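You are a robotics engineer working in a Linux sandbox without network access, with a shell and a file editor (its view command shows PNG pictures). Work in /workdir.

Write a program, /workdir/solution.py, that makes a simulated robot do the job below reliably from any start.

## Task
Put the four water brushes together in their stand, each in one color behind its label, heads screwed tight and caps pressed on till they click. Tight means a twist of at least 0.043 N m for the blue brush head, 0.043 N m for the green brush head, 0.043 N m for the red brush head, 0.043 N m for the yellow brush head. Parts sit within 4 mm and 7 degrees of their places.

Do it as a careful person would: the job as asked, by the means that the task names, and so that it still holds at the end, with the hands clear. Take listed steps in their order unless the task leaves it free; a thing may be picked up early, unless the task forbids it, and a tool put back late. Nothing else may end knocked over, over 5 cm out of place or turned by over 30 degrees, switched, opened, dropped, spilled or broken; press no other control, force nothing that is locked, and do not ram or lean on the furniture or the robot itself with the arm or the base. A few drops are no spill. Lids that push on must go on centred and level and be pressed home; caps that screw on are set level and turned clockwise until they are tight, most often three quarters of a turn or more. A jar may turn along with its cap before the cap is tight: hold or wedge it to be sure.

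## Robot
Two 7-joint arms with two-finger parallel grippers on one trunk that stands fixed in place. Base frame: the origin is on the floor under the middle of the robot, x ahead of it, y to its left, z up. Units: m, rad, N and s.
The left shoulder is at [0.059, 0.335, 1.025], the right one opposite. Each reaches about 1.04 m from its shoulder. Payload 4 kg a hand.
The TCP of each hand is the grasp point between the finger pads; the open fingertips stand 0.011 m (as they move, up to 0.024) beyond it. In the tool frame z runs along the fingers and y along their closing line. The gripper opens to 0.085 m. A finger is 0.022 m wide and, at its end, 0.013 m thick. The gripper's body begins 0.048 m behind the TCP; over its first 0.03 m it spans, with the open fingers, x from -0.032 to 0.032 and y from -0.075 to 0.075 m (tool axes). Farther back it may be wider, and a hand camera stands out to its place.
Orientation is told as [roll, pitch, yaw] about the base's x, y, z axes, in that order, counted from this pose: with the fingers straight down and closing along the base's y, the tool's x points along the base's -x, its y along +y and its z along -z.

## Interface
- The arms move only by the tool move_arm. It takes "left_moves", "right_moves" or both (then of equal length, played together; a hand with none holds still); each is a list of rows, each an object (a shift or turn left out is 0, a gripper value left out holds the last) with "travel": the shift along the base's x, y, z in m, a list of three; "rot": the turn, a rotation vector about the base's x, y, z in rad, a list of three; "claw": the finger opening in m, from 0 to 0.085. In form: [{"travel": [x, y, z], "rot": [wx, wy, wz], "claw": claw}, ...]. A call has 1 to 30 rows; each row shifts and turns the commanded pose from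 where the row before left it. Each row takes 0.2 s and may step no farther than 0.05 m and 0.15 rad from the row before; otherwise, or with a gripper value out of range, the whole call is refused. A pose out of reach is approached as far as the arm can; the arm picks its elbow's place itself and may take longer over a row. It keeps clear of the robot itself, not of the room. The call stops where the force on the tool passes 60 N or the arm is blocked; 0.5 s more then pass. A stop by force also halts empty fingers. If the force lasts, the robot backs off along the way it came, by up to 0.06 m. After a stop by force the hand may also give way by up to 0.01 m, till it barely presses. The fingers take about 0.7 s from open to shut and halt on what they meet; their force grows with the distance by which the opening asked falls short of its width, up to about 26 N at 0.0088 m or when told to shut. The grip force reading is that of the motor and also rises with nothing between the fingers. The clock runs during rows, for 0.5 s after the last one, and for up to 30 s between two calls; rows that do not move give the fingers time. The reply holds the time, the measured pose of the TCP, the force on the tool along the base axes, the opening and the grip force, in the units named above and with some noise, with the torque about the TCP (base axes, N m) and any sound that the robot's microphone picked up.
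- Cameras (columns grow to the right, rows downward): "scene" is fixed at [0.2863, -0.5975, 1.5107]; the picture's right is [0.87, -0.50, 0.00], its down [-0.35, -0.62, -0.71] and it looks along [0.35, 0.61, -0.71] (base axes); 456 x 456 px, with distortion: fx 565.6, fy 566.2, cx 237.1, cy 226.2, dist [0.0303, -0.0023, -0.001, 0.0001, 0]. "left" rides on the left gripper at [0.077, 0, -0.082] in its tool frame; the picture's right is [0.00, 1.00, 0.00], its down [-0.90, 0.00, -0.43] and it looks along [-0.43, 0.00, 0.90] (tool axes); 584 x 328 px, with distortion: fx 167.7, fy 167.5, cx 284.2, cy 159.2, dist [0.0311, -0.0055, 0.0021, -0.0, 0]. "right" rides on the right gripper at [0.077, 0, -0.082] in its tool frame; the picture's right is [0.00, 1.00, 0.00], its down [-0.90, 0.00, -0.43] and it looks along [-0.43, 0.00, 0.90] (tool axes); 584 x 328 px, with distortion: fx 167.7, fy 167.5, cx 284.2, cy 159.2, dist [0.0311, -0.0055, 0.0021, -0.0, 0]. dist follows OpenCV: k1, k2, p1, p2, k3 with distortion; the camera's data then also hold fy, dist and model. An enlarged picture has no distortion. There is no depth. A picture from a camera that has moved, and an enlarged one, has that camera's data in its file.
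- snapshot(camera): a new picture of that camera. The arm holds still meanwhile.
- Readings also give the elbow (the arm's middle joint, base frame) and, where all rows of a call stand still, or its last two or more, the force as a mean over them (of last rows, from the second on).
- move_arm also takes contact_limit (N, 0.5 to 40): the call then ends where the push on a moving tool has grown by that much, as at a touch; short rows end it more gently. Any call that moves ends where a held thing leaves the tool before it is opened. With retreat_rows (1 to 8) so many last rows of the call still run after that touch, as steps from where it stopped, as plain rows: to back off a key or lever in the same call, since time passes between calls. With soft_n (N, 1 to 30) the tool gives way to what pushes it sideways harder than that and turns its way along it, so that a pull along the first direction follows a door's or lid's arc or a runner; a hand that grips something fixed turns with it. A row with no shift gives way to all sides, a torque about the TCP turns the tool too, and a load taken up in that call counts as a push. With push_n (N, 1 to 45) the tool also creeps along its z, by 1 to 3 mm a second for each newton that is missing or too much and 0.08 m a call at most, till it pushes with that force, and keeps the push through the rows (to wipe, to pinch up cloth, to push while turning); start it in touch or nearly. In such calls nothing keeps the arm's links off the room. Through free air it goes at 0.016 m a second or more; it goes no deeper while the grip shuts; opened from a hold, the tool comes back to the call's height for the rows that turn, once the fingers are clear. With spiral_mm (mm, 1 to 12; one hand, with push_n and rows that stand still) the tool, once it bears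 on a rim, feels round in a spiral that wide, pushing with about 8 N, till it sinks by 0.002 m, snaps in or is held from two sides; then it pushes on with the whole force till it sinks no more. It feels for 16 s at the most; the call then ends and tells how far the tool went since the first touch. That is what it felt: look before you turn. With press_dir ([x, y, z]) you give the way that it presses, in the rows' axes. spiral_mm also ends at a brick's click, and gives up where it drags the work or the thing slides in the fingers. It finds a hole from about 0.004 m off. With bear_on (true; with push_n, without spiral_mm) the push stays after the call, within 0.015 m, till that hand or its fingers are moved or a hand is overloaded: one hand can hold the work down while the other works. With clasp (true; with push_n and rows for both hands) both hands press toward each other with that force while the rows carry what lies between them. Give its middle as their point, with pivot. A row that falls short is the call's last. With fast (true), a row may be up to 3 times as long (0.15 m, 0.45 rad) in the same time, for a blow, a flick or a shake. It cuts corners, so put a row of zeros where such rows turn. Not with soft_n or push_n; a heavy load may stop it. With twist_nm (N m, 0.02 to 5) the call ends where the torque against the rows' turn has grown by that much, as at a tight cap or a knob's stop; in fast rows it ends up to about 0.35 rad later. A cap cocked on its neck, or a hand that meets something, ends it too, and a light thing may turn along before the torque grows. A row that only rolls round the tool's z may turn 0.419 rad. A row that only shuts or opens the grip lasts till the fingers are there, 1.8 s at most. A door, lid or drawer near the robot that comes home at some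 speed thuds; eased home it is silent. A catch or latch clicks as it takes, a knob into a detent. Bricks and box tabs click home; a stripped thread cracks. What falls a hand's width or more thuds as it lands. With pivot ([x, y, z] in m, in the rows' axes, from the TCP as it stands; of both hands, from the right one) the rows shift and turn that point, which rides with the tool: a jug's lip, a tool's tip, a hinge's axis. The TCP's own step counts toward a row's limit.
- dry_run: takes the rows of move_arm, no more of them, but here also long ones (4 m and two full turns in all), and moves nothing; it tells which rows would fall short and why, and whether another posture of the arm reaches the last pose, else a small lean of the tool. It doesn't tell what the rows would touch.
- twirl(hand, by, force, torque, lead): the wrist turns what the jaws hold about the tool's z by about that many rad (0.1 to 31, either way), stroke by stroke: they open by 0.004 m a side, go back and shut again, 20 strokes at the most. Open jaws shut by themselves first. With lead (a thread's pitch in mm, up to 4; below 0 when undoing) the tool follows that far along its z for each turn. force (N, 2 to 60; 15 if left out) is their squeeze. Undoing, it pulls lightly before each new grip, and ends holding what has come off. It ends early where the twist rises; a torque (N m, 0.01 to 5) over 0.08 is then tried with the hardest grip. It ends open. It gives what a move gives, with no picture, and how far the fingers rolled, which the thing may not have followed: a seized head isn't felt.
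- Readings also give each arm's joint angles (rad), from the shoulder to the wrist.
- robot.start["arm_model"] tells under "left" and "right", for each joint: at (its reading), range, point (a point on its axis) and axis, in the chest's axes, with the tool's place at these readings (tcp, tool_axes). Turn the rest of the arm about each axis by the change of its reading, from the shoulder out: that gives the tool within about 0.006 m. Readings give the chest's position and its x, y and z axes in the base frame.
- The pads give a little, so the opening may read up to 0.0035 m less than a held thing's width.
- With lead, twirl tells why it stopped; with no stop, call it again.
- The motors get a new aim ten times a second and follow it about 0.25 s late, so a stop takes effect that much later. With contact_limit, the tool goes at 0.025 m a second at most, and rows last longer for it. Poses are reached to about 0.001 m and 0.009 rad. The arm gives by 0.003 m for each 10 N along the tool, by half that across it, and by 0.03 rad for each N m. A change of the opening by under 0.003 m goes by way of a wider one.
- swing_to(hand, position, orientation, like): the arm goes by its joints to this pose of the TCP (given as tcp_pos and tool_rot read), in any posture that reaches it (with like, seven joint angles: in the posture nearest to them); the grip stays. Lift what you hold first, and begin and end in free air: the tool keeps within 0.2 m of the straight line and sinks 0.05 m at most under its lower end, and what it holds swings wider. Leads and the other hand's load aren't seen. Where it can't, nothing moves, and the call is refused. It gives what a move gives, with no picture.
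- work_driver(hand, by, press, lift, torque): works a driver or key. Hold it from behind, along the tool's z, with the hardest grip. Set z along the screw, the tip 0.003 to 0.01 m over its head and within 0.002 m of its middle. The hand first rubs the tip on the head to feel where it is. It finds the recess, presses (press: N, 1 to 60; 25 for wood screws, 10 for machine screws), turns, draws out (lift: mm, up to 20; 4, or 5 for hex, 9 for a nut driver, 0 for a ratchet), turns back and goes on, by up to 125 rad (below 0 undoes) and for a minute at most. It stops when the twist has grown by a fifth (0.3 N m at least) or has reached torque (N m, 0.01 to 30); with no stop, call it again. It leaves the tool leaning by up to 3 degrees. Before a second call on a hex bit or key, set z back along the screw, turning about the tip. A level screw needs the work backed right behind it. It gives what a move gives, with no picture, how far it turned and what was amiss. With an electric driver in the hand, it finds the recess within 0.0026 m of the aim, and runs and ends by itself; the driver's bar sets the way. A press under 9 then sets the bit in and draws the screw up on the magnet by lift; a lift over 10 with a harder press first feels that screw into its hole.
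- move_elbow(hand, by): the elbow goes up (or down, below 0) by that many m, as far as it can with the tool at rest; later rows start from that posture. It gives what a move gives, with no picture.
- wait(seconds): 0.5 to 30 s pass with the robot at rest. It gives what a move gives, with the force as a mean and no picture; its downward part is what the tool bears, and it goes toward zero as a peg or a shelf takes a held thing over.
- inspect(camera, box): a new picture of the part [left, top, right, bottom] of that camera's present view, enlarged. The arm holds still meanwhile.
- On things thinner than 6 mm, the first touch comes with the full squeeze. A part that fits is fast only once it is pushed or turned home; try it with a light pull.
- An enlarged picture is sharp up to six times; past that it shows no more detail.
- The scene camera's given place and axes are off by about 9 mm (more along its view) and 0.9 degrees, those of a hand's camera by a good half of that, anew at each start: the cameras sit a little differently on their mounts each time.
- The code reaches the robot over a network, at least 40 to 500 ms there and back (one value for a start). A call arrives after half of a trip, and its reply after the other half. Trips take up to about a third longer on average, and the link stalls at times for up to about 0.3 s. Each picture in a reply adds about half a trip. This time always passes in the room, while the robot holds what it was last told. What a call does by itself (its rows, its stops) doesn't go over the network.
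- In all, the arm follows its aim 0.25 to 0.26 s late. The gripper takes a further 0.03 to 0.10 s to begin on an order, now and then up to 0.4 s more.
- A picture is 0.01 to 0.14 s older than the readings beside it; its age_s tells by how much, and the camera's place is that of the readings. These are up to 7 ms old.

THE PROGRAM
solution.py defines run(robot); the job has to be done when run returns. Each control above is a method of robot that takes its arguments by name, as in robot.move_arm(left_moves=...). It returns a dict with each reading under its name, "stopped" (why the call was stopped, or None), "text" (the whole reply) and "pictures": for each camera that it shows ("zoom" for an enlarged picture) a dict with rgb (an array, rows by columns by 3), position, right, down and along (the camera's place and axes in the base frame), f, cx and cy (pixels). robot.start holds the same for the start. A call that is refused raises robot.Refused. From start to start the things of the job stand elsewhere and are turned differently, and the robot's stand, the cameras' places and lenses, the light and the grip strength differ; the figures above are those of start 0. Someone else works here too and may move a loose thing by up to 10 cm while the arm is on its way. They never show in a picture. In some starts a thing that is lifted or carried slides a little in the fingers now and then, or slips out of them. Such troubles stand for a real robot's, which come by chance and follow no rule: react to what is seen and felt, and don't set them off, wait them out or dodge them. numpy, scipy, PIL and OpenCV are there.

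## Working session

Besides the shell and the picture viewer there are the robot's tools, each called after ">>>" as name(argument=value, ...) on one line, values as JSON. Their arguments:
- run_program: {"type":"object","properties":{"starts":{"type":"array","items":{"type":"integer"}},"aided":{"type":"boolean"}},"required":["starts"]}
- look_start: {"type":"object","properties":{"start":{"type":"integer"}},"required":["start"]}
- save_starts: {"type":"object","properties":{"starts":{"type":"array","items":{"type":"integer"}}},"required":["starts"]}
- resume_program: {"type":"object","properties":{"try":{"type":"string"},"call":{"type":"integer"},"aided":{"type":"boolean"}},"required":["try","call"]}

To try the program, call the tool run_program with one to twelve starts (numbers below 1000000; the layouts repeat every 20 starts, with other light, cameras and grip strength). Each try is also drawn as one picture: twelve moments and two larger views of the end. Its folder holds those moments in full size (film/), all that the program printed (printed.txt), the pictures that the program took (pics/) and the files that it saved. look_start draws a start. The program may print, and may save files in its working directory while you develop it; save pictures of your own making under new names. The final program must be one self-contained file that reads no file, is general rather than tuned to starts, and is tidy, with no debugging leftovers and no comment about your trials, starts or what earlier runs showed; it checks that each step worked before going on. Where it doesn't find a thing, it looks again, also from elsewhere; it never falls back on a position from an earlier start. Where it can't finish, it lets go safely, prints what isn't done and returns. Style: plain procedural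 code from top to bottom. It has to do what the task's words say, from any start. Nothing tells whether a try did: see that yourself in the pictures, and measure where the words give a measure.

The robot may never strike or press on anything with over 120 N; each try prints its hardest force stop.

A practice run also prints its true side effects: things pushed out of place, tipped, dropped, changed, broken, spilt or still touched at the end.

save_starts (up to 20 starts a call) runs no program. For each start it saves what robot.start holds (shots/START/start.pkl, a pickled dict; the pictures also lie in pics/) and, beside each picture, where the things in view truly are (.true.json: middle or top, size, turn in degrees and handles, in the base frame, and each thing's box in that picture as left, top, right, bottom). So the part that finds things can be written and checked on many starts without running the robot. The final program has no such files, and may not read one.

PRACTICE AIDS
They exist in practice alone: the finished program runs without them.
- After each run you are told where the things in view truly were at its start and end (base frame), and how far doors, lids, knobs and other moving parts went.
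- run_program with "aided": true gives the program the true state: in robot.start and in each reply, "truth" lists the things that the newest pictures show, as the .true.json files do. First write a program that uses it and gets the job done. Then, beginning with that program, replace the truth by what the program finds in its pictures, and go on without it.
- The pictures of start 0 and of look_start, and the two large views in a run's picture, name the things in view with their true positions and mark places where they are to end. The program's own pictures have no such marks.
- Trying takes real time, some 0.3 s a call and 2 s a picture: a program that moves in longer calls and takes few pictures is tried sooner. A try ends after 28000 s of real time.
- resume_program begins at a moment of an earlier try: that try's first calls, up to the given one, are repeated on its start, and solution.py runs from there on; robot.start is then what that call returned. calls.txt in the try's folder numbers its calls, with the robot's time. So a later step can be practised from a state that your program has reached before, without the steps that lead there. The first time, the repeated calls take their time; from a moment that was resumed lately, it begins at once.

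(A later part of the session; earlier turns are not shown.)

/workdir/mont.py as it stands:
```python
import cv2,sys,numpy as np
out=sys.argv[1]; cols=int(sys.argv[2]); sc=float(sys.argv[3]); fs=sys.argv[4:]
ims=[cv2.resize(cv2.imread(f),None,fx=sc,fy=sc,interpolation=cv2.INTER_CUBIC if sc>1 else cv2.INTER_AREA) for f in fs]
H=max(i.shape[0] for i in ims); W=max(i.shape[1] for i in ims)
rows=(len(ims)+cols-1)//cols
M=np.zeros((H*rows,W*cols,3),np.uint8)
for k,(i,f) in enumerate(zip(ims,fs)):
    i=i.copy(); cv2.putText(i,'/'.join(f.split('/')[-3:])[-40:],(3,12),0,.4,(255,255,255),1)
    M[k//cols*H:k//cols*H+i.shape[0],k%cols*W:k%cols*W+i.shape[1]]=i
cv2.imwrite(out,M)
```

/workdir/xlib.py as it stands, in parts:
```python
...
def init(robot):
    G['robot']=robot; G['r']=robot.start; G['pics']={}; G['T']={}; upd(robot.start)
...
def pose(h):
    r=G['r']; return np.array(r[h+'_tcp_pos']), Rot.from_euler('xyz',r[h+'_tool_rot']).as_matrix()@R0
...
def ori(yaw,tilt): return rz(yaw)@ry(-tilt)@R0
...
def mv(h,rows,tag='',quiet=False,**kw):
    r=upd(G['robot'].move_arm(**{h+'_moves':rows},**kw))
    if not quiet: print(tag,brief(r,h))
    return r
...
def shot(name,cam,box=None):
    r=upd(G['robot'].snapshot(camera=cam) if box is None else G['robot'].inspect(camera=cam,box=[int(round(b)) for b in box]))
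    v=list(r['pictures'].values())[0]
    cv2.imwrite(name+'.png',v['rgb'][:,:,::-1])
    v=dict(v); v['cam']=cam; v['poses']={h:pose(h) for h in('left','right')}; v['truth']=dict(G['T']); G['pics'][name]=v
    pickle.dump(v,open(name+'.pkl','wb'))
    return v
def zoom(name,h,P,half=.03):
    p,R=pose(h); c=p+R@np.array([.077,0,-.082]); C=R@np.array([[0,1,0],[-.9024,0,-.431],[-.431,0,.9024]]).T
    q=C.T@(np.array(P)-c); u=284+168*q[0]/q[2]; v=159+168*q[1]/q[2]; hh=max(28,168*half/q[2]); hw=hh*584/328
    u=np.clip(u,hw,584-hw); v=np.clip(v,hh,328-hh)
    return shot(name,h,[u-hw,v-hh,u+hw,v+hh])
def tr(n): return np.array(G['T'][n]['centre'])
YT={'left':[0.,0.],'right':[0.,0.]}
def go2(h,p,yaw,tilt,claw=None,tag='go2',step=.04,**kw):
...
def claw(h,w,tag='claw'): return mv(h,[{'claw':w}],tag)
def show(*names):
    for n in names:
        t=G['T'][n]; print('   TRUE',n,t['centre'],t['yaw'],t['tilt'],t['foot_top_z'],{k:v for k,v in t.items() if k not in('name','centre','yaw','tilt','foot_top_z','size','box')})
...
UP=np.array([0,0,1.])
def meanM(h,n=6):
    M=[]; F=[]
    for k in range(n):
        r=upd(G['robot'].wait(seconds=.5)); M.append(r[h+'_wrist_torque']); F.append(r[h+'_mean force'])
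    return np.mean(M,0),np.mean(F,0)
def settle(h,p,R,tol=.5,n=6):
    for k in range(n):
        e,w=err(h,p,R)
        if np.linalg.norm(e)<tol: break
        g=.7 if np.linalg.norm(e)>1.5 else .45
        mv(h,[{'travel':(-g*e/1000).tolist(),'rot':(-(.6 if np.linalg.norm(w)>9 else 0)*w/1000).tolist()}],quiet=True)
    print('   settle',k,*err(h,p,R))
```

View /workdir/v/a.png

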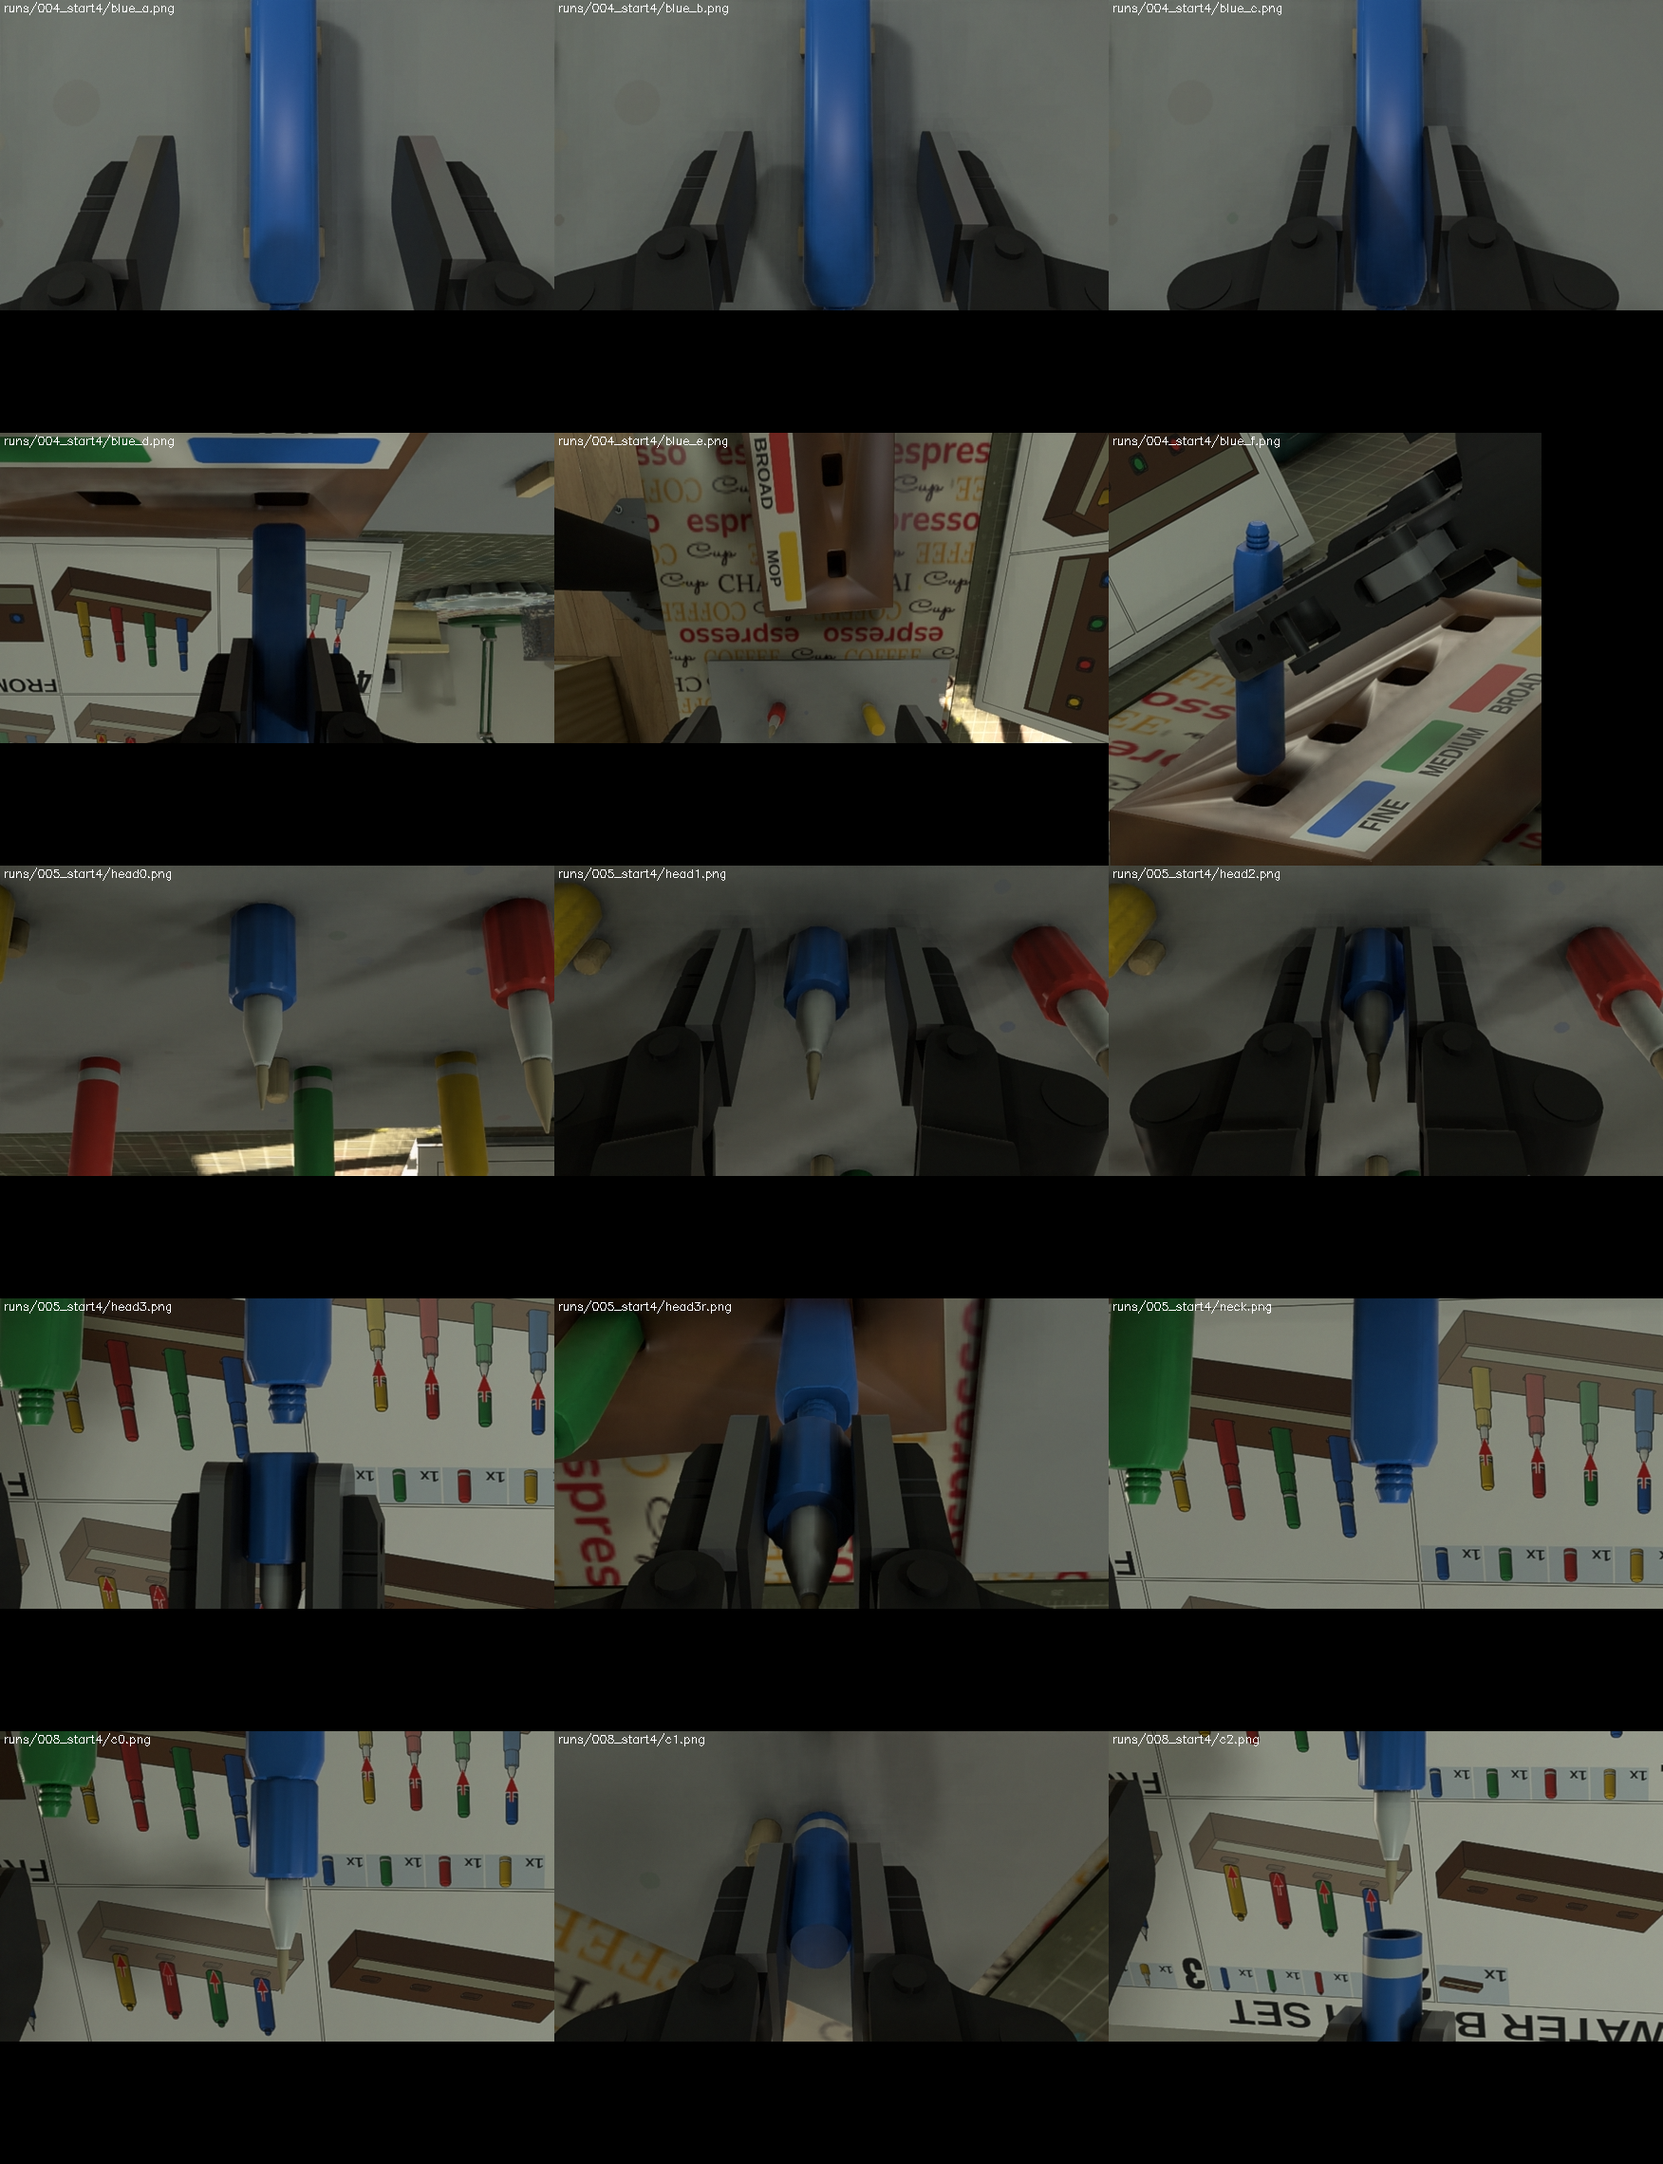

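```bash
cd /workdir; cat > e.py <<'E'
def run(robot):
    init(robot)
    YT['left']=[90,0]; YT['right']=[-90,-10]; h='right'
    shot('s0','right')
    col='blue'; N=np.array([.5655,.1035,.862])
    go2('left',[.55,.24,.95],270,0,claw=.085)
    go2('left',[.565,.20,.90],270,45)
    Hd=tr(col+' brush head'); Hd[2]=.768
    R=ori(-180,-22); gl=np.array([-.002,0,.014]); p=Hd+.0145*UP-R@gl
    go2(h,p+.09*UP,-180,-22,claw=.032)
    zoom('hover',h,Hd+.02*UP,.04)
    go2(h,p+.005*UP,-180,-22,step=.02); settle(h,p,R)
    claw(h,0)
    zoom('held',h,Hd+.02*UP,.03)
    p0,Q=pose(h); bl=Q.T@(Hd-p0); print('bl',bl)
    go2(h,p+.14*UP,-180,-22); show(col+' brush head')
    R=ori(-84,-22)
    go2(h,N+.04*UP-R@bl,-84,-22)
    zoom('over',h,N+.02*UP,.03)
    def bottom(): p0,Q=pose(h); return 1000*(p0+Q@bl-N)
    for off in ([.004,0],[0,.003],[-.0022,0],[0,-.0015],[.001,0]):
        q=N+[*off,0]
        go2(h,q+.004*UP-R@bl,-84,-22); settle(h,q+.002*UP-R@bl,R)
        print('OFF',off,bottom())
        r=mv(h,[{},{}],'push',push_n=4,press_dir=[0,0,-1]); print('   bottom',bottom())
        r=mv(h,[{},{},{}],'push',push_n=4,press_dir=[0,0,-1]); print('   bottom',bottom())
        zoom(f'off{off[0]}_{off[1]}','left',N,.025); show(col+' brush head',col+' brush barrel')
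    C=N.copy()
    for k in range(13):
        p0,Q=pose(h); piv=Q@bl
        r=mv(h,[{'rot':[0,0,-.148],'travel':[0,0,-.00005]}]*13,'turn',pivot=piv.tolist(),twist_nm=.09,**({'push_n':2.5,'press_dir':[0,0,-1]} if k<3 else {}))
        print('   bottom',bottom())
        zoom(f'st{k}','left',N,.025); show(col+' brush head',col+' brush barrel','water brush stand')
        if r['stopped']:
            print(meanM(h)); 
            if k>8: break
        p0,Q=pose(h); C[2]=(p0+Q@bl)[2]
        w=Rot.from_matrix(R@Q.T).as_rotvec(); n=int(np.ceil(np.linalg.norm(w)/.44))
        mv(h,[{'claw':.026}]+[{'rot':(w/n).tolist()}]*n,'back',pivot=(Q@bl).tolist(),fast=True); print('   bottom',bottom())
        settle(h,C-R@bl,R,tol=.8)
        claw(h,0)
E
cat xlib.py e.py > solution.py
```

```text
(no output)
```

>>> resume_program(try="004_start4", call=58, aided=true)

```text
start 4: the program ran to its end; ended at 292 s after 135 calls; force stops 0; side effects: brushes head blue is still touched; picture: runs/011_start4/film.png
truly, at the start (base frame, m): water brush stand middle [0.567, 0.012, 0.781], turned -86.0 degrees; blue brush barrel middle [0.605, 0.251, 0.782], turned 0.0 degrees; green brush barrel middle [0.497, 0.251, 0.782], turned 0.0 degrees; red brush barrel middle [0.659, 0.361, 0.782], turned 0.0 degrees; yellow brush barrel middle [0.551, 0.361, 0.782], turned 0.0 degrees; blue brush head middle [0.528, -0.27, 0.792], turned -90.0 degrees; blue brush cap middle [0.63, -0.384, 0.789], turned -57.0 degrees; green brush head middle [0.528, -0.39, 0.793], turned -90.0 degrees; green brush cap middle [0.629, -0.258, 0.789], turned -44.0 degrees; red brush head middle [0.528, -0.21, 0.795], turned -90.0 degrees; red brush cap middle [0.618, -0.33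, 0.789], turned -90.0 degrees; yellow brush head middle [0.515, -0.334, 0.794], turned 29.0 degrees; yellow brush cap middle [0.618, -0.21, 0.789], turned -90.0 degrees; brush head board middle [0.578, -0.3, 0.771], turned -90.0 degrees; brush barrel board middle [0.578, 0.3, 0.768], turned -90.0 degrees; water brush leaflet middle [0.822, 0.0, 0.895], turned -90.0 degrees
truly, at the end (base frame, m): water brush stand middle [0.565, 0.014, 0.781], turned -85.0 degrees; blue brush barrel middle [0.566, 0.104, 0.817], turned 88.0 degrees; green brush barrel middle [0.571, 0.044, 0.817], turned 99.0 degrees; red brush barrel middle [0.659, 0.361, 0.782], turned 0.0 degrees; yellow brush barrel middle [0.551, 0.361, 0.782], turned 0.0 degrees; blue brush head middle [0.566, 0.104, 0.878], turned -2.0 degrees; blue brush cap middle [0.63, -0.384, 0.789], turned -57.0 degrees; green brush head middle [0.528, -0.39, 0.793], turned -90.0 degrees; green brush cap middle [0.629, -0.258, 0.789], turned -44.0 degrees; red brush head middle [0.528, -0.21, 0.795], turned -90.0 degrees; red brush cap middle [0.618, -0.33, 0.789], turned -90.0 degrees; yellow brush head middle [0.515, -0.334, 0.794], turned 29.0 degrees; yellow brush cap middle [0.618, -0.21, 0.789], turned -90.0 degrees; brush barrel board middle [0.578, 0.3, 0.768], turned -90.0 degrees; water brush leaflet middle [0.822, 0.0, 0.895], turned -90.0 degrees; brush head board middle [0.578, -0.3, 0.771], turned -90.0 degrees
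] -85.0 0 [0.76, 0.802] {}
back t=263.1 right p=[0.5651, 0.0996, 0.883] r=[0.0, 0.38, -1.464] F=[-0.2, 0.4, 0.2] M=[-0.03, 0.0, 0.0] w=0.0259 g=0.0 stop= []
   bottom [-0.6079 -1.12   -7.5114]
   settle 1 [-0.314   0.493  -0.3242] [-2.9565 -0.3079 -1.9234]
claw t=265.1 right p=[0.5655, 0.101, 0.8826] r=[0.0, 0.381, -1.468] F=[0.8, -0.4, 0.7] M=[0.0, 0.03, -0.01] w=0.0156 g=29.8 stop= []
turn t=268.4 right p=[0.5627, 0.1045, 0.8815] r=[-0.002, 0.381, 2.896] F=[-0.2, -0.8, 1.9] M=[0.07, -0.11, 0.03] w=0.0156 g=30.1 stop= []
   bottom [-0.078   0.2821 -9.0087]
   TRUE blue brush head [0.566, 0.104, 0.879] 106.0 0 [0.855, 0.903] {}
   TRUE blue brush barrel [0.566, 0.104, 0.817] 88.0 0 [0.772, 0.862] {}
   TRUE water brush stand [0.565, 0.014, 0.781] -85.0 0 [0.76, 0.802] {}
back t=272.1 right p=[0.5656, 0.1009, 0.8818] r=[0.005, 0.382, -1.465] F=[-0.9, -0.4, -1.6] M=[0.04, -0.01, -0.01] w=0.0255 g=0.1 stop= []
   bottom [ 0.0256  0.2511 -8.705 ]
   settle 0 [-0.114   0.293   0.3086] [-1.4743 -4.8193 -0.7919]
claw t=273.2 right p=[0.5657, 0.1006, 0.8815] r=[0.005, 0.382, -1.466] F=[-0.1, 0.0, -0.5] M=[0.03, 0.01, 0.0] w=0.0156 g=29.6 stop= []
turn t=276.5 right p=[0.5626, 0.1045, 0.8807] r=[0.0, 0.386, 2.892] F=[0.7, -1.8, 2.9] M=[-0.07, -0.02, 0.07] w=0.0156 g=30.3 stop= []
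   bottom [-0.0564  0.1827 -9.7941]
   TRUE blue brush head [0.566, 0.104, 0.878] -3.0 0 [0.854, 0.902] {}
   TRUE blue brush barrel [0.566, 0.104, 0.817] 84.0 0 [0.772, 0.862] {}
   TRUE water brush stand [0.565, 0.014, 0.781] -85.0 0 [0.76, 0.802] {}
back t=280.3 right p=[0.5649, 0.1017, 0.8803] r=[0.002, 0.379, -1.466] F=[0.8, 0.6, -0.5] M=[-0.04, 0.01, -0.02] w=0.0255 g=0.1 stop= []
   bottom [ -0.7447   0.9577 -10.2139]
   settle 2 [ 0.186   0.393  -0.5059] [-4.5612 -4.2075 -3.4126]
claw t=283.3 right p=[0.5659, 0.1008, 0.8801] r=[0.004, 0.379, -1.468] F=[0.4, -0.1, -0.4] M=[-0.01, 0.01, -0.04] w=0.0159 g=29.8 stop= []
turn t=284.6 right p=[0.5659, 0.1012, 0.8801] r=[-0.003, 0.382, -1.655] F=[-0.1, 0.2, 0.6] M=[0.05, 0.03, 0.02] w=0.0159 g=30.4 stop=stopped in row 3 (right hand): the torque grew by the amount asked; the commanded pose is now the measured one []
   bottom [  0.6462   0.5327 -10.4059]
   TRUE blue brush head [0.566, 0.104, 0.878] -2.0 0 [0.854, 0.902] {}
   TRUE blue brush barrel [0.566, 0.104, 0.817] 88.0 0 [0.772, 0.862] {}
   TRUE water brush stand [0.565, 0.014, 0.781] -85.0 0 [0.76, 0.802] {}
(array([ 0.03  ,  0.0083, -0.    ]), array([-0.0333,  0.535 ,  0.0467]))
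```

```bash
cd /workdir; cut -c1-260 runs/011_start4/printed.txt | head -120; python mont.py v/a.png 4 0.8 runs/011_start4/{hover,held,over}.png runs/011_start4/off*.png runs/011_start4/st{0,1,2,3}.png
```

```text
go2 t=118.8 left p=[0.551, 0.2395, 0.9493] r=[0.002, -0.002, -1.569] F=[-0.2, 0.2, -0.1] M=[-0.01, -0.01, -0.03] w=0.085 g=0.0 stop= []
     err [ 1.  -0.5 -0.7] [-1.9982 -2.0018  1.7983] [0.45, 0.546, 0.436, 1.478, -0.243, 1.168, -1.548]
go2 t=121.0 left p=[0.5652, 0.2026, 0.9019] r=[0.0, -0.784, -1.574] F=[0.2, 0.8, 0.6] M=[0.0, 0.01, 0.03] w=0.085 g=0.1 stop= []
     err [0.2 2.6 1.9] [ 1.3982 -0.0022 -3.2037] [-0.124, 0.74, 0.093, 1.583, -0.904, 1.211, -0.86]
go2 t=124.3 right p=[0.5239, -0.2706, 0.8858] r=[-0.003, 0.386, -3.14] F=[0.7, -0.3, -0.1] M=[0.02, 0.07, -0.03] w=0.032 g=0.0 stop= []
     err [-0.7099 -0.6    -0.4298] [ 2.782  -2.0253  2.7193] [0.323, 0.375, 0.208, 2.091, -0.084, 0.302, -0.066]
go2 t=126.3 right p=[0.5228, -0.2693, 0.8018] r=[0.0, 0.384, 3.138] F=[0.8, 0.8, -0.1] M=[0.02, 0.0, 0.02] w=0.032 g=0.1 stop= []
     err [-1.8099  0.7     0.5702] [-0.     -0.0276 -3.5927] [0.265, 0.574, 0.127, 2.168, -0.117, 0.024, -0.061]
   settle 5 [0.5901 0.1    0.2702] [-0.     -0.0276 -3.5927]
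claw t=133.0 right p=[0.5251, -0.2699, 0.7965] r=[0.0, 0.384, 3.138] F=[0.3, -0.2, 0.1] M=[0.01, 0.03, 0.01] w=0.0159 g=30.1 stop= []
bl [-0.008   0.0001  0.0275]
go2 t=134.8 right p=[0.5249, -0.2709, 0.9329] r=[0.003, 0.379, -3.136] F=[0.3, -0.9, -0.4] M=[-0.01, -0.03, 0.01] w=0.0159 g=29.8 stop= []
     err [ 0.2901 -0.9    -3.3298] [-2.7982  4.9646  4.4757] [0.365, 0.288, 0.251, 2.012, -0.042, 0.475, -0.099]
   TRUE blue brush head [0.528, -0.271, 0.929] -89.0 0 [0.905, 0.953] {}
go2 t=138.3 right p=[0.5651, 0.1, 0.9314] r=[-0.001, 0.384, -1.466] F=[0.3, 0.2, 1.0] M=[-0.04, 0.07, -0.04] w=0.0159 g=30.0 stop= []
     err [-0.614  -0.607   0.8999] [-0.0695  0.925   0.4512] [0.361, 0.857, -0.417, 1.051, -0.026, 1.087, 1.072]
go2 t=139.5 right p=[0.5701, 0.1022, 0.8968] r=[0.0, 0.387, -1.468] F=[0.3, -0.1, 2.4] M=[-0.06, 0.0, 0.03] w=0.0159 g=29.9 stop= []
     err [0.386  1.593  2.2999] [ 3.0113  0.3136 -1.9234] [0.36, 0.901, -0.415, 1.084, -0.021, 1.012, 1.087]
   settle 4 [-0.014  -0.207  -0.1001] [ 1.8247  2.0536 -1.1723]
OFF [0.004, 0] [ 3.9309 -0.1547  1.9057]
push t=144.2 right p=[0.5697, 0.1008, 0.8901] r=[-0.002, 0.386, -1.468] F=[0.1, 0.9, 1.4] M=[-0.01, 0.04, 0.01] w=0.0159 g=29.7 stop= []
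   bottom [ 3.9309  0.2453 -0.3943]
push t=145.5 right p=[0.57, 0.1009, 0.8901] r=[0.0, 0.387, -1.468] F=[0.1, 0.1, 3.2] M=[-0.05, 0.05, -0.01] w=0.0159 g=29.8 stop= []
   bottom [ 4.2827  0.3793 -0.3912]
   TRUE blue brush head [0.57, 0.104, 0.886] 6.0 0 [0.862, 0.91] {}
   TRUE blue brush barrel [0.566, 0.104, 0.817] 92.0 0 [0.772, 0.862] {}
go2 t=146.7 right p=[0.5668, 0.1031, 0.8921] r=[-0.002, 0.384, -1.468] F=[-0.6, 0.5, -0.3] M=[0.0, -0.04, 0.0] w=0.0159 g=30.0 stop= []
     err [ 1.086  -0.507  -2.4001] [-0.1646  1.8472 -1.1742] [0.363, 0.901, -0.414, 1.098, -0.019, 0.998, 1.084]
   settle 1 [ 0.086  -0.207   0.0999] [ 1.8247  2.0536 -1.1723]
OFF [0, 0.003] [0.0309 2.8453 2.1057]
push t=148.7 right p=[0.5663, 0.1036, 0.89] r=[0.0, 0.386, -1.468] F=[-0.6, 0.0, 2.1] M=[0.01, 0.01, 0.02] w=0.0159 g=29.8 stop= []
   bottom [ 0.5856  3.0509 -0.4941]
push t=150.0 right p=[0.5664, 0.1035, 0.89] r=[0.0, 0.386, -1.468] F=[-0.7, 0.2, 3.4] M=[-0.01, 0.0, -0.01] w=0.0159 g=30.3 stop= []
   bottom [ 0.6856  2.9509 -0.4941]
   TRUE blue brush head [0.566, 0.106, 0.886] 6.0 0 [0.862, 0.91] {}
   TRUE blue brush barrel [0.566, 0.104, 0.817] 93.0 0 [0.772, 0.862] {}
go2 t=151.2 right p=[0.5629, 0.1004, 0.8905] r=[-0.002, 0.386, -1.468] F=[0.7, 0.3, 0.4] M=[-0.02, -0.01, -0.02] w=0.0159 g=29.8 stop= []
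     err [-0.614  -0.207  -4.0001] [ 1.8247  2.0536 -1.1723] [0.356, 0.892, -0.417, 1.121, -0.021, 0.986, 1.086]
   settle 5 [-0.314  -0.107   0.1999] [ 1.8247  2.0536 -1.1723]
OFF [-0.0022, 0] [-2.5691 -0.0547  2.2057]
push t=156.8 right p=[0.5633, 0.1005, 0.89] r=[0.0, 0.386, -1.468] F=[-0.8, -1.2, 2.7] M=[0.02, 0.03, 0.0] w=0.0159 g=29.8 stop= []
   bottom [-2.4144 -0.0491 -0.4941]
push t=158.1 right p=[0.5635, 0.1005, 0.89] r=[0.0, 0.387, -1.468] F=[-0.5, -0.2, 4.0] M=[0.02, -0.02, -0.03] w=0.0159 g=29.7 stop= []
   bottom [-2.2173 -0.0207 -0.4912]
   TRUE blue brush head [0.563, 0.103, 0.886] 6.0 0 [0.862, 0.91] {}
   TRUE blue brush barrel [0.566, 0.104, 0.817] 95.0 0 [0.772, 0.862] {}
go2 t=159.3 right p=[0.5652, 0.0987, 0.8918] r=[0.002, 0.377, -1.468] F=[0.5, -0.4, -0.2] M=[0.04, 0.0, 0.0] w=0.0159 g=30.1 stop= []
     err [-0.514  -0.407  -2.7001] [-6.7426 -2.5691 -2.6662] [0.36, 0.89, -0.414, 1.114, -0.014, 0.993, 1.084]
   settle 5 [-0.114  -0.607   0.8999] [-6.7426 -2.5691 -2.6662]
OFF [0, -0.0015] [-0.0333 -2.2987  2.8806]
push t=165.8 right p=[0.5659, 0.0988, 0.8901] r=[0.004, 0.379, -1.466] F=[0.6, -0.1, 1.7] M=[-0.01, 0.01, 0.0] w=0.0159 g=29.4 stop= []
   bottom [ 0.3101 -1.9367 -0.4136]
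push t=167.0 right p=[0.5662, 0.0989, 0.89] r=[0.004, 0.379, -1.466] F=[-0.5, 0.1, 3.6] M=[0.02, -0.02, 0.0] w=0.0159 g=29.8 stop= []
   bottom [ 0.6101 -1.8367 -0.5136]
   TRUE blue brush head [0.566, 0.102, 0.886] 6.0 0 [0.862, 0.91] {}
   TRUE blue brush barrel [0.566, 0.104, 0.817] 95.0 0 [0.772, 0.862] {}
go2 t=168.2 right p=[0.5661, 0.1008, 0.892] r=[-0.002, 0.386, -1.459] F=[-0.4, 0.0, 0.1] M=[-0.02, 0.01, 0.01] w=0.0159 g=29.7 stop= []
     err [-0.614   0.193  -2.5001] [1.8154 2.0618 7.8277] [0.356, 0.899, -0.421, 1.103, -0.017, 0.998, 1.094]
   settle 5 [-0.114  -0.707   0.6999] [4.004  0.4352 7.0766]
OFF [0.001, 0] [ 0.8527 -0.5945  2.7118]
push t=174.7 right p=[0.5669, 0.1, 0.8894] r=[-0.002, 0.386, -1.459] F=[0.0, 0.1, -0.1] M=[0.02, 0.01, -0.02] w=0.0159 g=30.2 stop= []
   bottom [ 1.1044 -0.5572 -1.0943]
push t=176.0 right p=[0.5667, 0.1002, 0.888] r=[-0.002, 0.389, -1.459] F=[-0.3, 0.0, 4.5] M=[0.03, 0.03, 0.01] w=0.0159 g=29.6 stop= []
   bottom [ 0.8949 -0.2723 -2.4853]
   TRUE blue brush head [0.567, 0.103, 0.884] 7.0 0 [0.86, 0.908] {}
   TRUE blue brush barrel [0.566, 0.103, 0.817] 96.0 1 [0.772, 0.862] {}
turn t=179.8 right p=[0.5629, 0.1039, 0.8874] r=[-0.004, 0.386, 2.894] F=[-1.0, 1.1, 3.0] M=[0.04, 0.08, -0.01] w=0.0159 g=29.8 stop= []
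   bottom [ 0.2722 -0.3049 -3.0943]
   TRUE blue brush head [0.565, 0.103, 0.883] -104.0 0 [0.859, 0.908] {}
   TRUE blue brush barrel [0.566, 0.104, 0.817] 89.0 0 [0.772, 0.862] {}
   TRUE water brush stand [0.565, 0.014, 0.781] -85.0 0 [0.76, 0.802] {}
back t=183.1 right p=[0.5668, 0.0999, 0.8862] r=[0.001, 0.387, -1.463] F=[0.6, -0.2, 0.9] M=[-0.01, -0.01, -0.01] w=0.0262 g=0.0 stop= []
   bottom [ 1.0952 -0.6189 -4.2911]
   settle 2 [-0.214   0.293  -0.2058] [ 0.4207 -3.6849  1.5781]
claw t=186.2 right p=[0.5655, 0.101, 0.8875] r=[0.004, 0.384, -1.463] F=[0.2, 0.4, 0.2] M=[-0.03, 0.02, 0.02] w=0.0154 g=30.3 stop= []
turn t=189.7 right p=[0.5631, 0.1043, 0.8868] r=[-0.002, 0.382, 2.896] F=[-0.1, -0.3, 2.5] M=[0.01, 0.0, 0.05] w=0.0154 g=30.4 stop= []
   bottom [ 0.3497  0.0752 -3.7059]
   TRUE blue brush head [0.566, 0.104, 0.883] 146.0 0 [0.859, 0.907] {}
   TRUE blue brush barrel [0.566, 0.104, 0.817] 88.0 0 [0.772, 0.862] {}
   TRUE water brush stand [0.565, 0.014, 0.781] -85.0 0 [0.76, 0.802] {}
back t=193.4 right p=[0.566, 0.1017, 0.8855] r=[0.005, 0.387, -1.461] F=[0.5, 0.1, 0.9] M=[-0.06, -0.05, -0.01] w=0.0265 g=0.0 stop= []
   bottom [ 0.3986  1.1924 -4.9904]
   settle 5 [ 0.586   0.993  -0.6942] [ 3.3041 -2.4447  0.9485]
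claw t=199.9 right p=[0.5664, 0.1016, 0.8862] r=[0.003, 0.387, -1.464] F=[-0.1, 0.6, 0.6] M=[-0.02, -0.04, 0.02] w=0.0157 g=29.8 stop= []
turn t=203.4 right p=[0.5635, 0.1048, 0.8858] r=[0.005, 0.388, 2.891] F=[0.2, -1.9, 1.8] M=[-0.16, -0.05, 0.0] w=0.0157 g=30.1 stop= []
   bottom [ 0.8636  0.3325 -4.6874]
   TRUE blue brush head [0.565, 0.104, 0.882] 38.0 0 [0.858, 0.906] {}
   TRUE blue brush barrel [0.566, 0.104, 0.817] 88.0 0 [0.772, 0.862] {}
   TRUE water brush stand [0.565, 0.014, 0.781] -85.0 0 [0.76, 0.802] {}
back t=207.1 right p=[0.5659, 0.1014, 0.8852] r=[0.004, 0.382, -1.455] F=[-1.1, -0.5, 0.1] M=[-0.02, -0.01, 0.0] w=0.0259 g=0.1 stop= []
   bottom [ 0.2698  0.7471 -5.3052]
   settle 3 [-0.114  -0.307  -0.2126] [-2.7643 -2.1534 -2.6699]
claw t=210.9 right p=[0.5653, 0.1006, 0.8854] r=[0.002, 0.381, -1.468] F=[-0.4, -0.3, 0.9] M=[-0.02, 0.02, -0.04] w=0.0155 g=29.8 stop= []
turn t=214.2 right p=[0.5617, 0.1038, 0.8847] r=[-0.005, 0.386, 2.888] F=[0.0, 1.8, 2.4] M=[0.19, 0.01, 0.03] w=0.0155 g=29.7 stop= []
   bottom [-0.9252 -0.3955 -5.7942]
   TRUE blue brush head [0.565, 0.103, 0.882] -70.0 0 [0.858, 0.906] {}
   TRUE blue brush barrel [0.566, 0.103, 0.817] 88.0 0 [0.772, 0.862] {}
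   TRUE water brush stand [0.565, 0.014, 0.781] -85.0 0 [0.76, 0.802] {}
back t=217.9 right p=[0.5649, 0.1005, 0.8842] r=[0.002, 0.38, -1.462] F=[-1.0, -0.5, 0.0] M=[0.0, -0.04, -0.02] w=0.0254 g=0.0 stop= []
   bottom [-0.7588 -0.2145 -6.3112]
   settle 3 [-0.314  -0.307   0.2942] [-4.654  -3.289  -1.0403]
claw t=221.7 right p=[0.5654, 0.1002, 0.8851] r=[0.003, 0.379, -1.466] F=[0.1, 1.0, 0.5] M=[0.05, 0.02, -0.01] w=0.0153 g=30.2 stop= []
turn t=225.0 right p=[0.5627, 0.1051, 0.8846] r=[0.003, 0.382, 2.894] F=[-1.1, -0.1, 3.7] M=[0.09, 0.13, 0.0] w=0.0153 g=29.9 stop= []
   bottom [-0.0857  0.7364 -5.9054]
   TRUE blue brush head [0.567, 0.104, 0.881] -178.0 1 [0.857, 0.905] {}
   TRUE blue brush barrel [0.566, 0.104, 0.817] 89.0 1 [0.772, 0.862] {}
   TRUE water brush stand [0.565, 0.014, 0.781] -85.0 0 [0.76, 0.802] {}
back t=228.8 right p=[0.5657, 0.1001, 0.8832] r=[0.004, 0.384, -1.459] F=[-0.5, 1.2, 0.2] M=[0.03, -0.01, 0.01] w=0.0267 g=0.0 stop= []
   bottom [ 0.0748 -0.4957 -7.2995]
   settle 2 [ 0.186  -0.507  -0.3947] [-1.5659 -3.8993  2.5818]
claw t=231.6 right p=[0.5659, 0.1002, 0.8841] r=[0.004, 0.382, -1.462] F=[0.1, -0.2, -0.6] M=[-0.01, -0.01, 0.0] w=0.016 g=30.1 stop= []
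turn t=234.9 right p=[0.5629, 0.1036, 0.8835] r=[-0.005, 0.382, 2.887] F=[-0.9, 2.1, 0.2] M=[0.23, 0.01, 0.01] w=0.016 g=29.4 stop= []
   bottom [ 0.1638 -0.5697 -7.0058]
   TRUE blue brush head [0.566, 0.103, 0.881] 72.0 0 [0.857, 0.905] {}
   TRUE blue brush barrel [0.566, 0.103, 0.817] 89.0 0 [0.772, 0.862] {}
   TRUE water brush stand [0.565, 0.014, 0.781] -85.0 0 [0.76, 0.802] {}
back t=238.7 right p=[0.5648, 0.1001, 0.8844] r=[0.003, 0.387, -1.457] F=[-1.2, 0.3, 0.8] M=[0.0, 0.01, -0.07] w=0.026 g=0.1 stop= []
   bottom [-0.868  -0.4141 -6.0908]
   settle 5 [-0.314   0.493   0.1058] [ 2.3136 -2.5474  3.9499]
claw t=245.2 right p=[0.5654, 0.1012, 0.8835] r=[0.003, 0.386, -1.461] F=[0.1, -0.2, 0.1] M=[0.03, 0.0, 0.0] w=0.0157 g=30.0 stop= []
```

View /workdir/v/a.png

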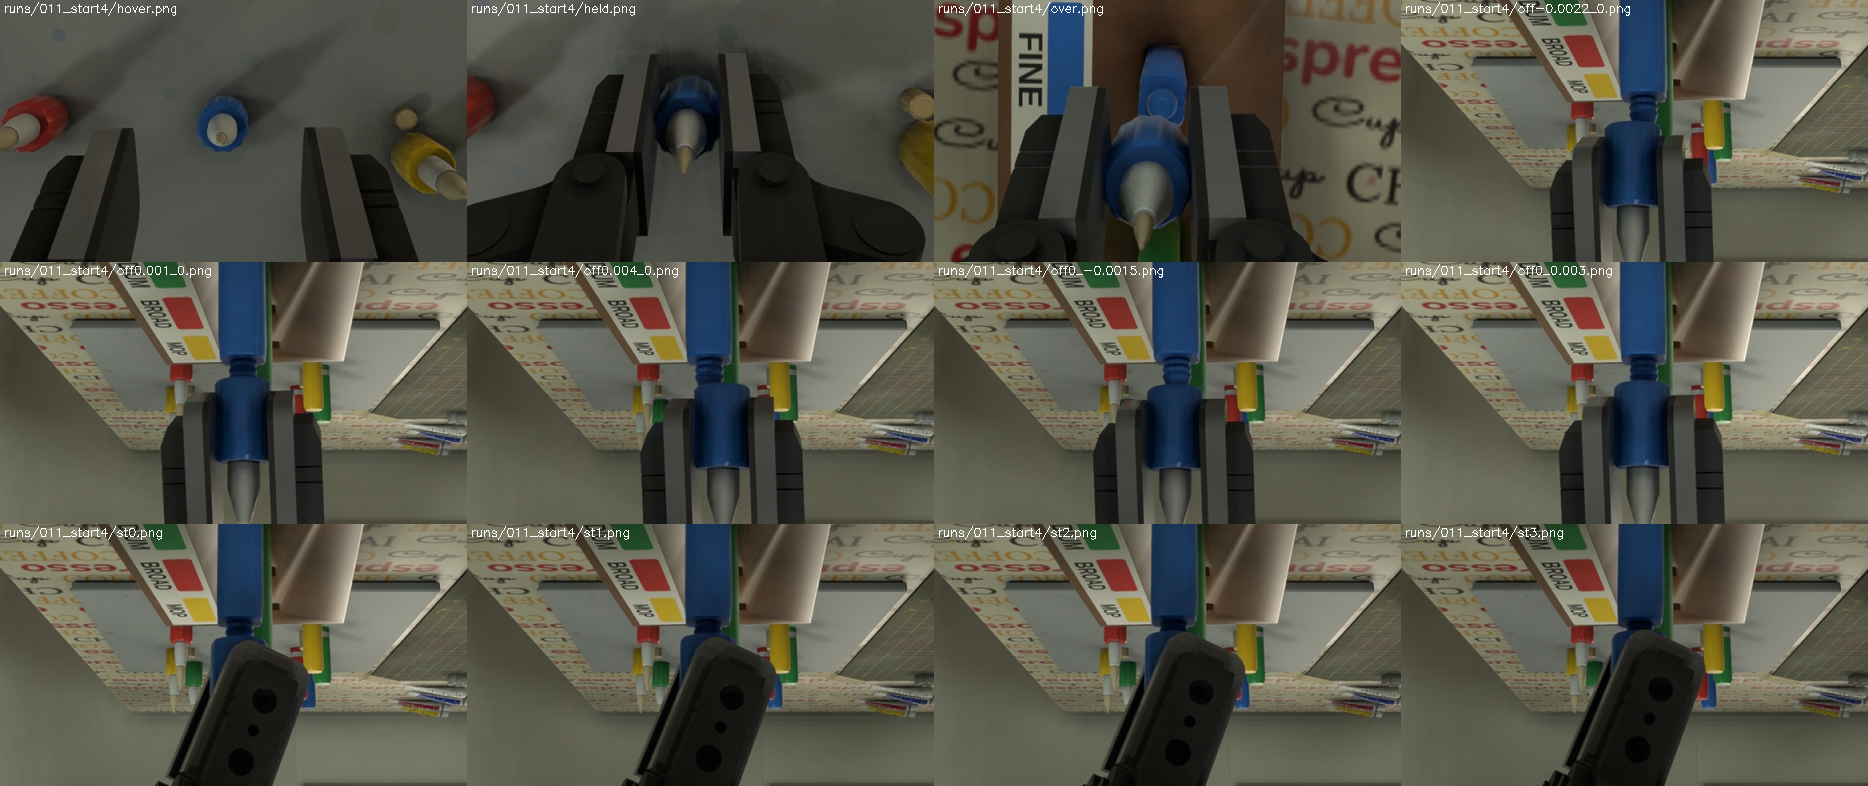

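```bash
cd /workdir; cat > /tmp/col.py <<'E'
import json,pickle,numpy as np,cv2,sys
sys.path.insert(0,'/workdir')
from cal import *
for i in range(20):
    s=pickle.load(open(f'shots/{i}/start.pkl','rb'))
    for c in ('left','right'):
        v=s['pictures'][c]; T={t['name']:t for t in json.load(open(f'shots/{i}/pics/000_{c}.true.json'))['things']}
        hsv=cv2.cvtColor(v['rgb'].astype(np.float32)/255,cv2.COLOR_RGB2HSV)
        out=[]
        for col in ('blue','green','red','yellow'):
            t=T.get(col+(' brush barrel' if c=='left' else ' brush cap'))
            if not t: out.append(' '*16); continue
            b=t['box']; w=hsv[max(0,b[1]-3):b[3]+3,max(0,b[0]-3):b[2]+3].reshape(-1,3); ch=w[:,1]*w[:,2]; w=w[ch>np.percentile(ch,90)]
            h=np.median((w[:,0]+60)%360-60); out.append('%4.0f %.2f %.2f |'%(h,np.median(w[:,1]),np.median(w[:,2])))
        t=T.get('brush barrel board' if c=='left' else 'brush head board')
        if t: b=t['box']; g=np.median(v['rgb'][b[1]+10:b[3]-10,b[0]+10:b[2]-10].reshape(-1,3),0)
        print(i,c[0],*out,g)
E
python /tmp/col.py; python mont.py v/a.png 4 1 $(for i in 0 1 2 3 4 5 6 7 8 9 10 11; do echo shots/$i/pics/000_scene.png; done)
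```

```text
0 l  215 0.73 0.51 |  133 0.63 0.42 |    4 0.76 0.56 |   48 0.85 0.64 | [ 99. 103.  98.]
0 r  215 0.64 0.29 |  128 0.55 0.27 |    6 0.69 0.36 |   47 0.72 0.38 | [81. 82. 76.]Traceback (most recent call last):
  File "/tmp/col.py", line 13, in <module>
    b=t['box']; w=hsv[max(0,b[1]-3):b[3]+3,max(0,b[0]-3):b[2]+3].reshape(-1,3); ch=w[:,1]*w[:,2]; w=w[ch>np.percentile(ch,90)]
      ~^^^^^^^
KeyError: 'box'
```

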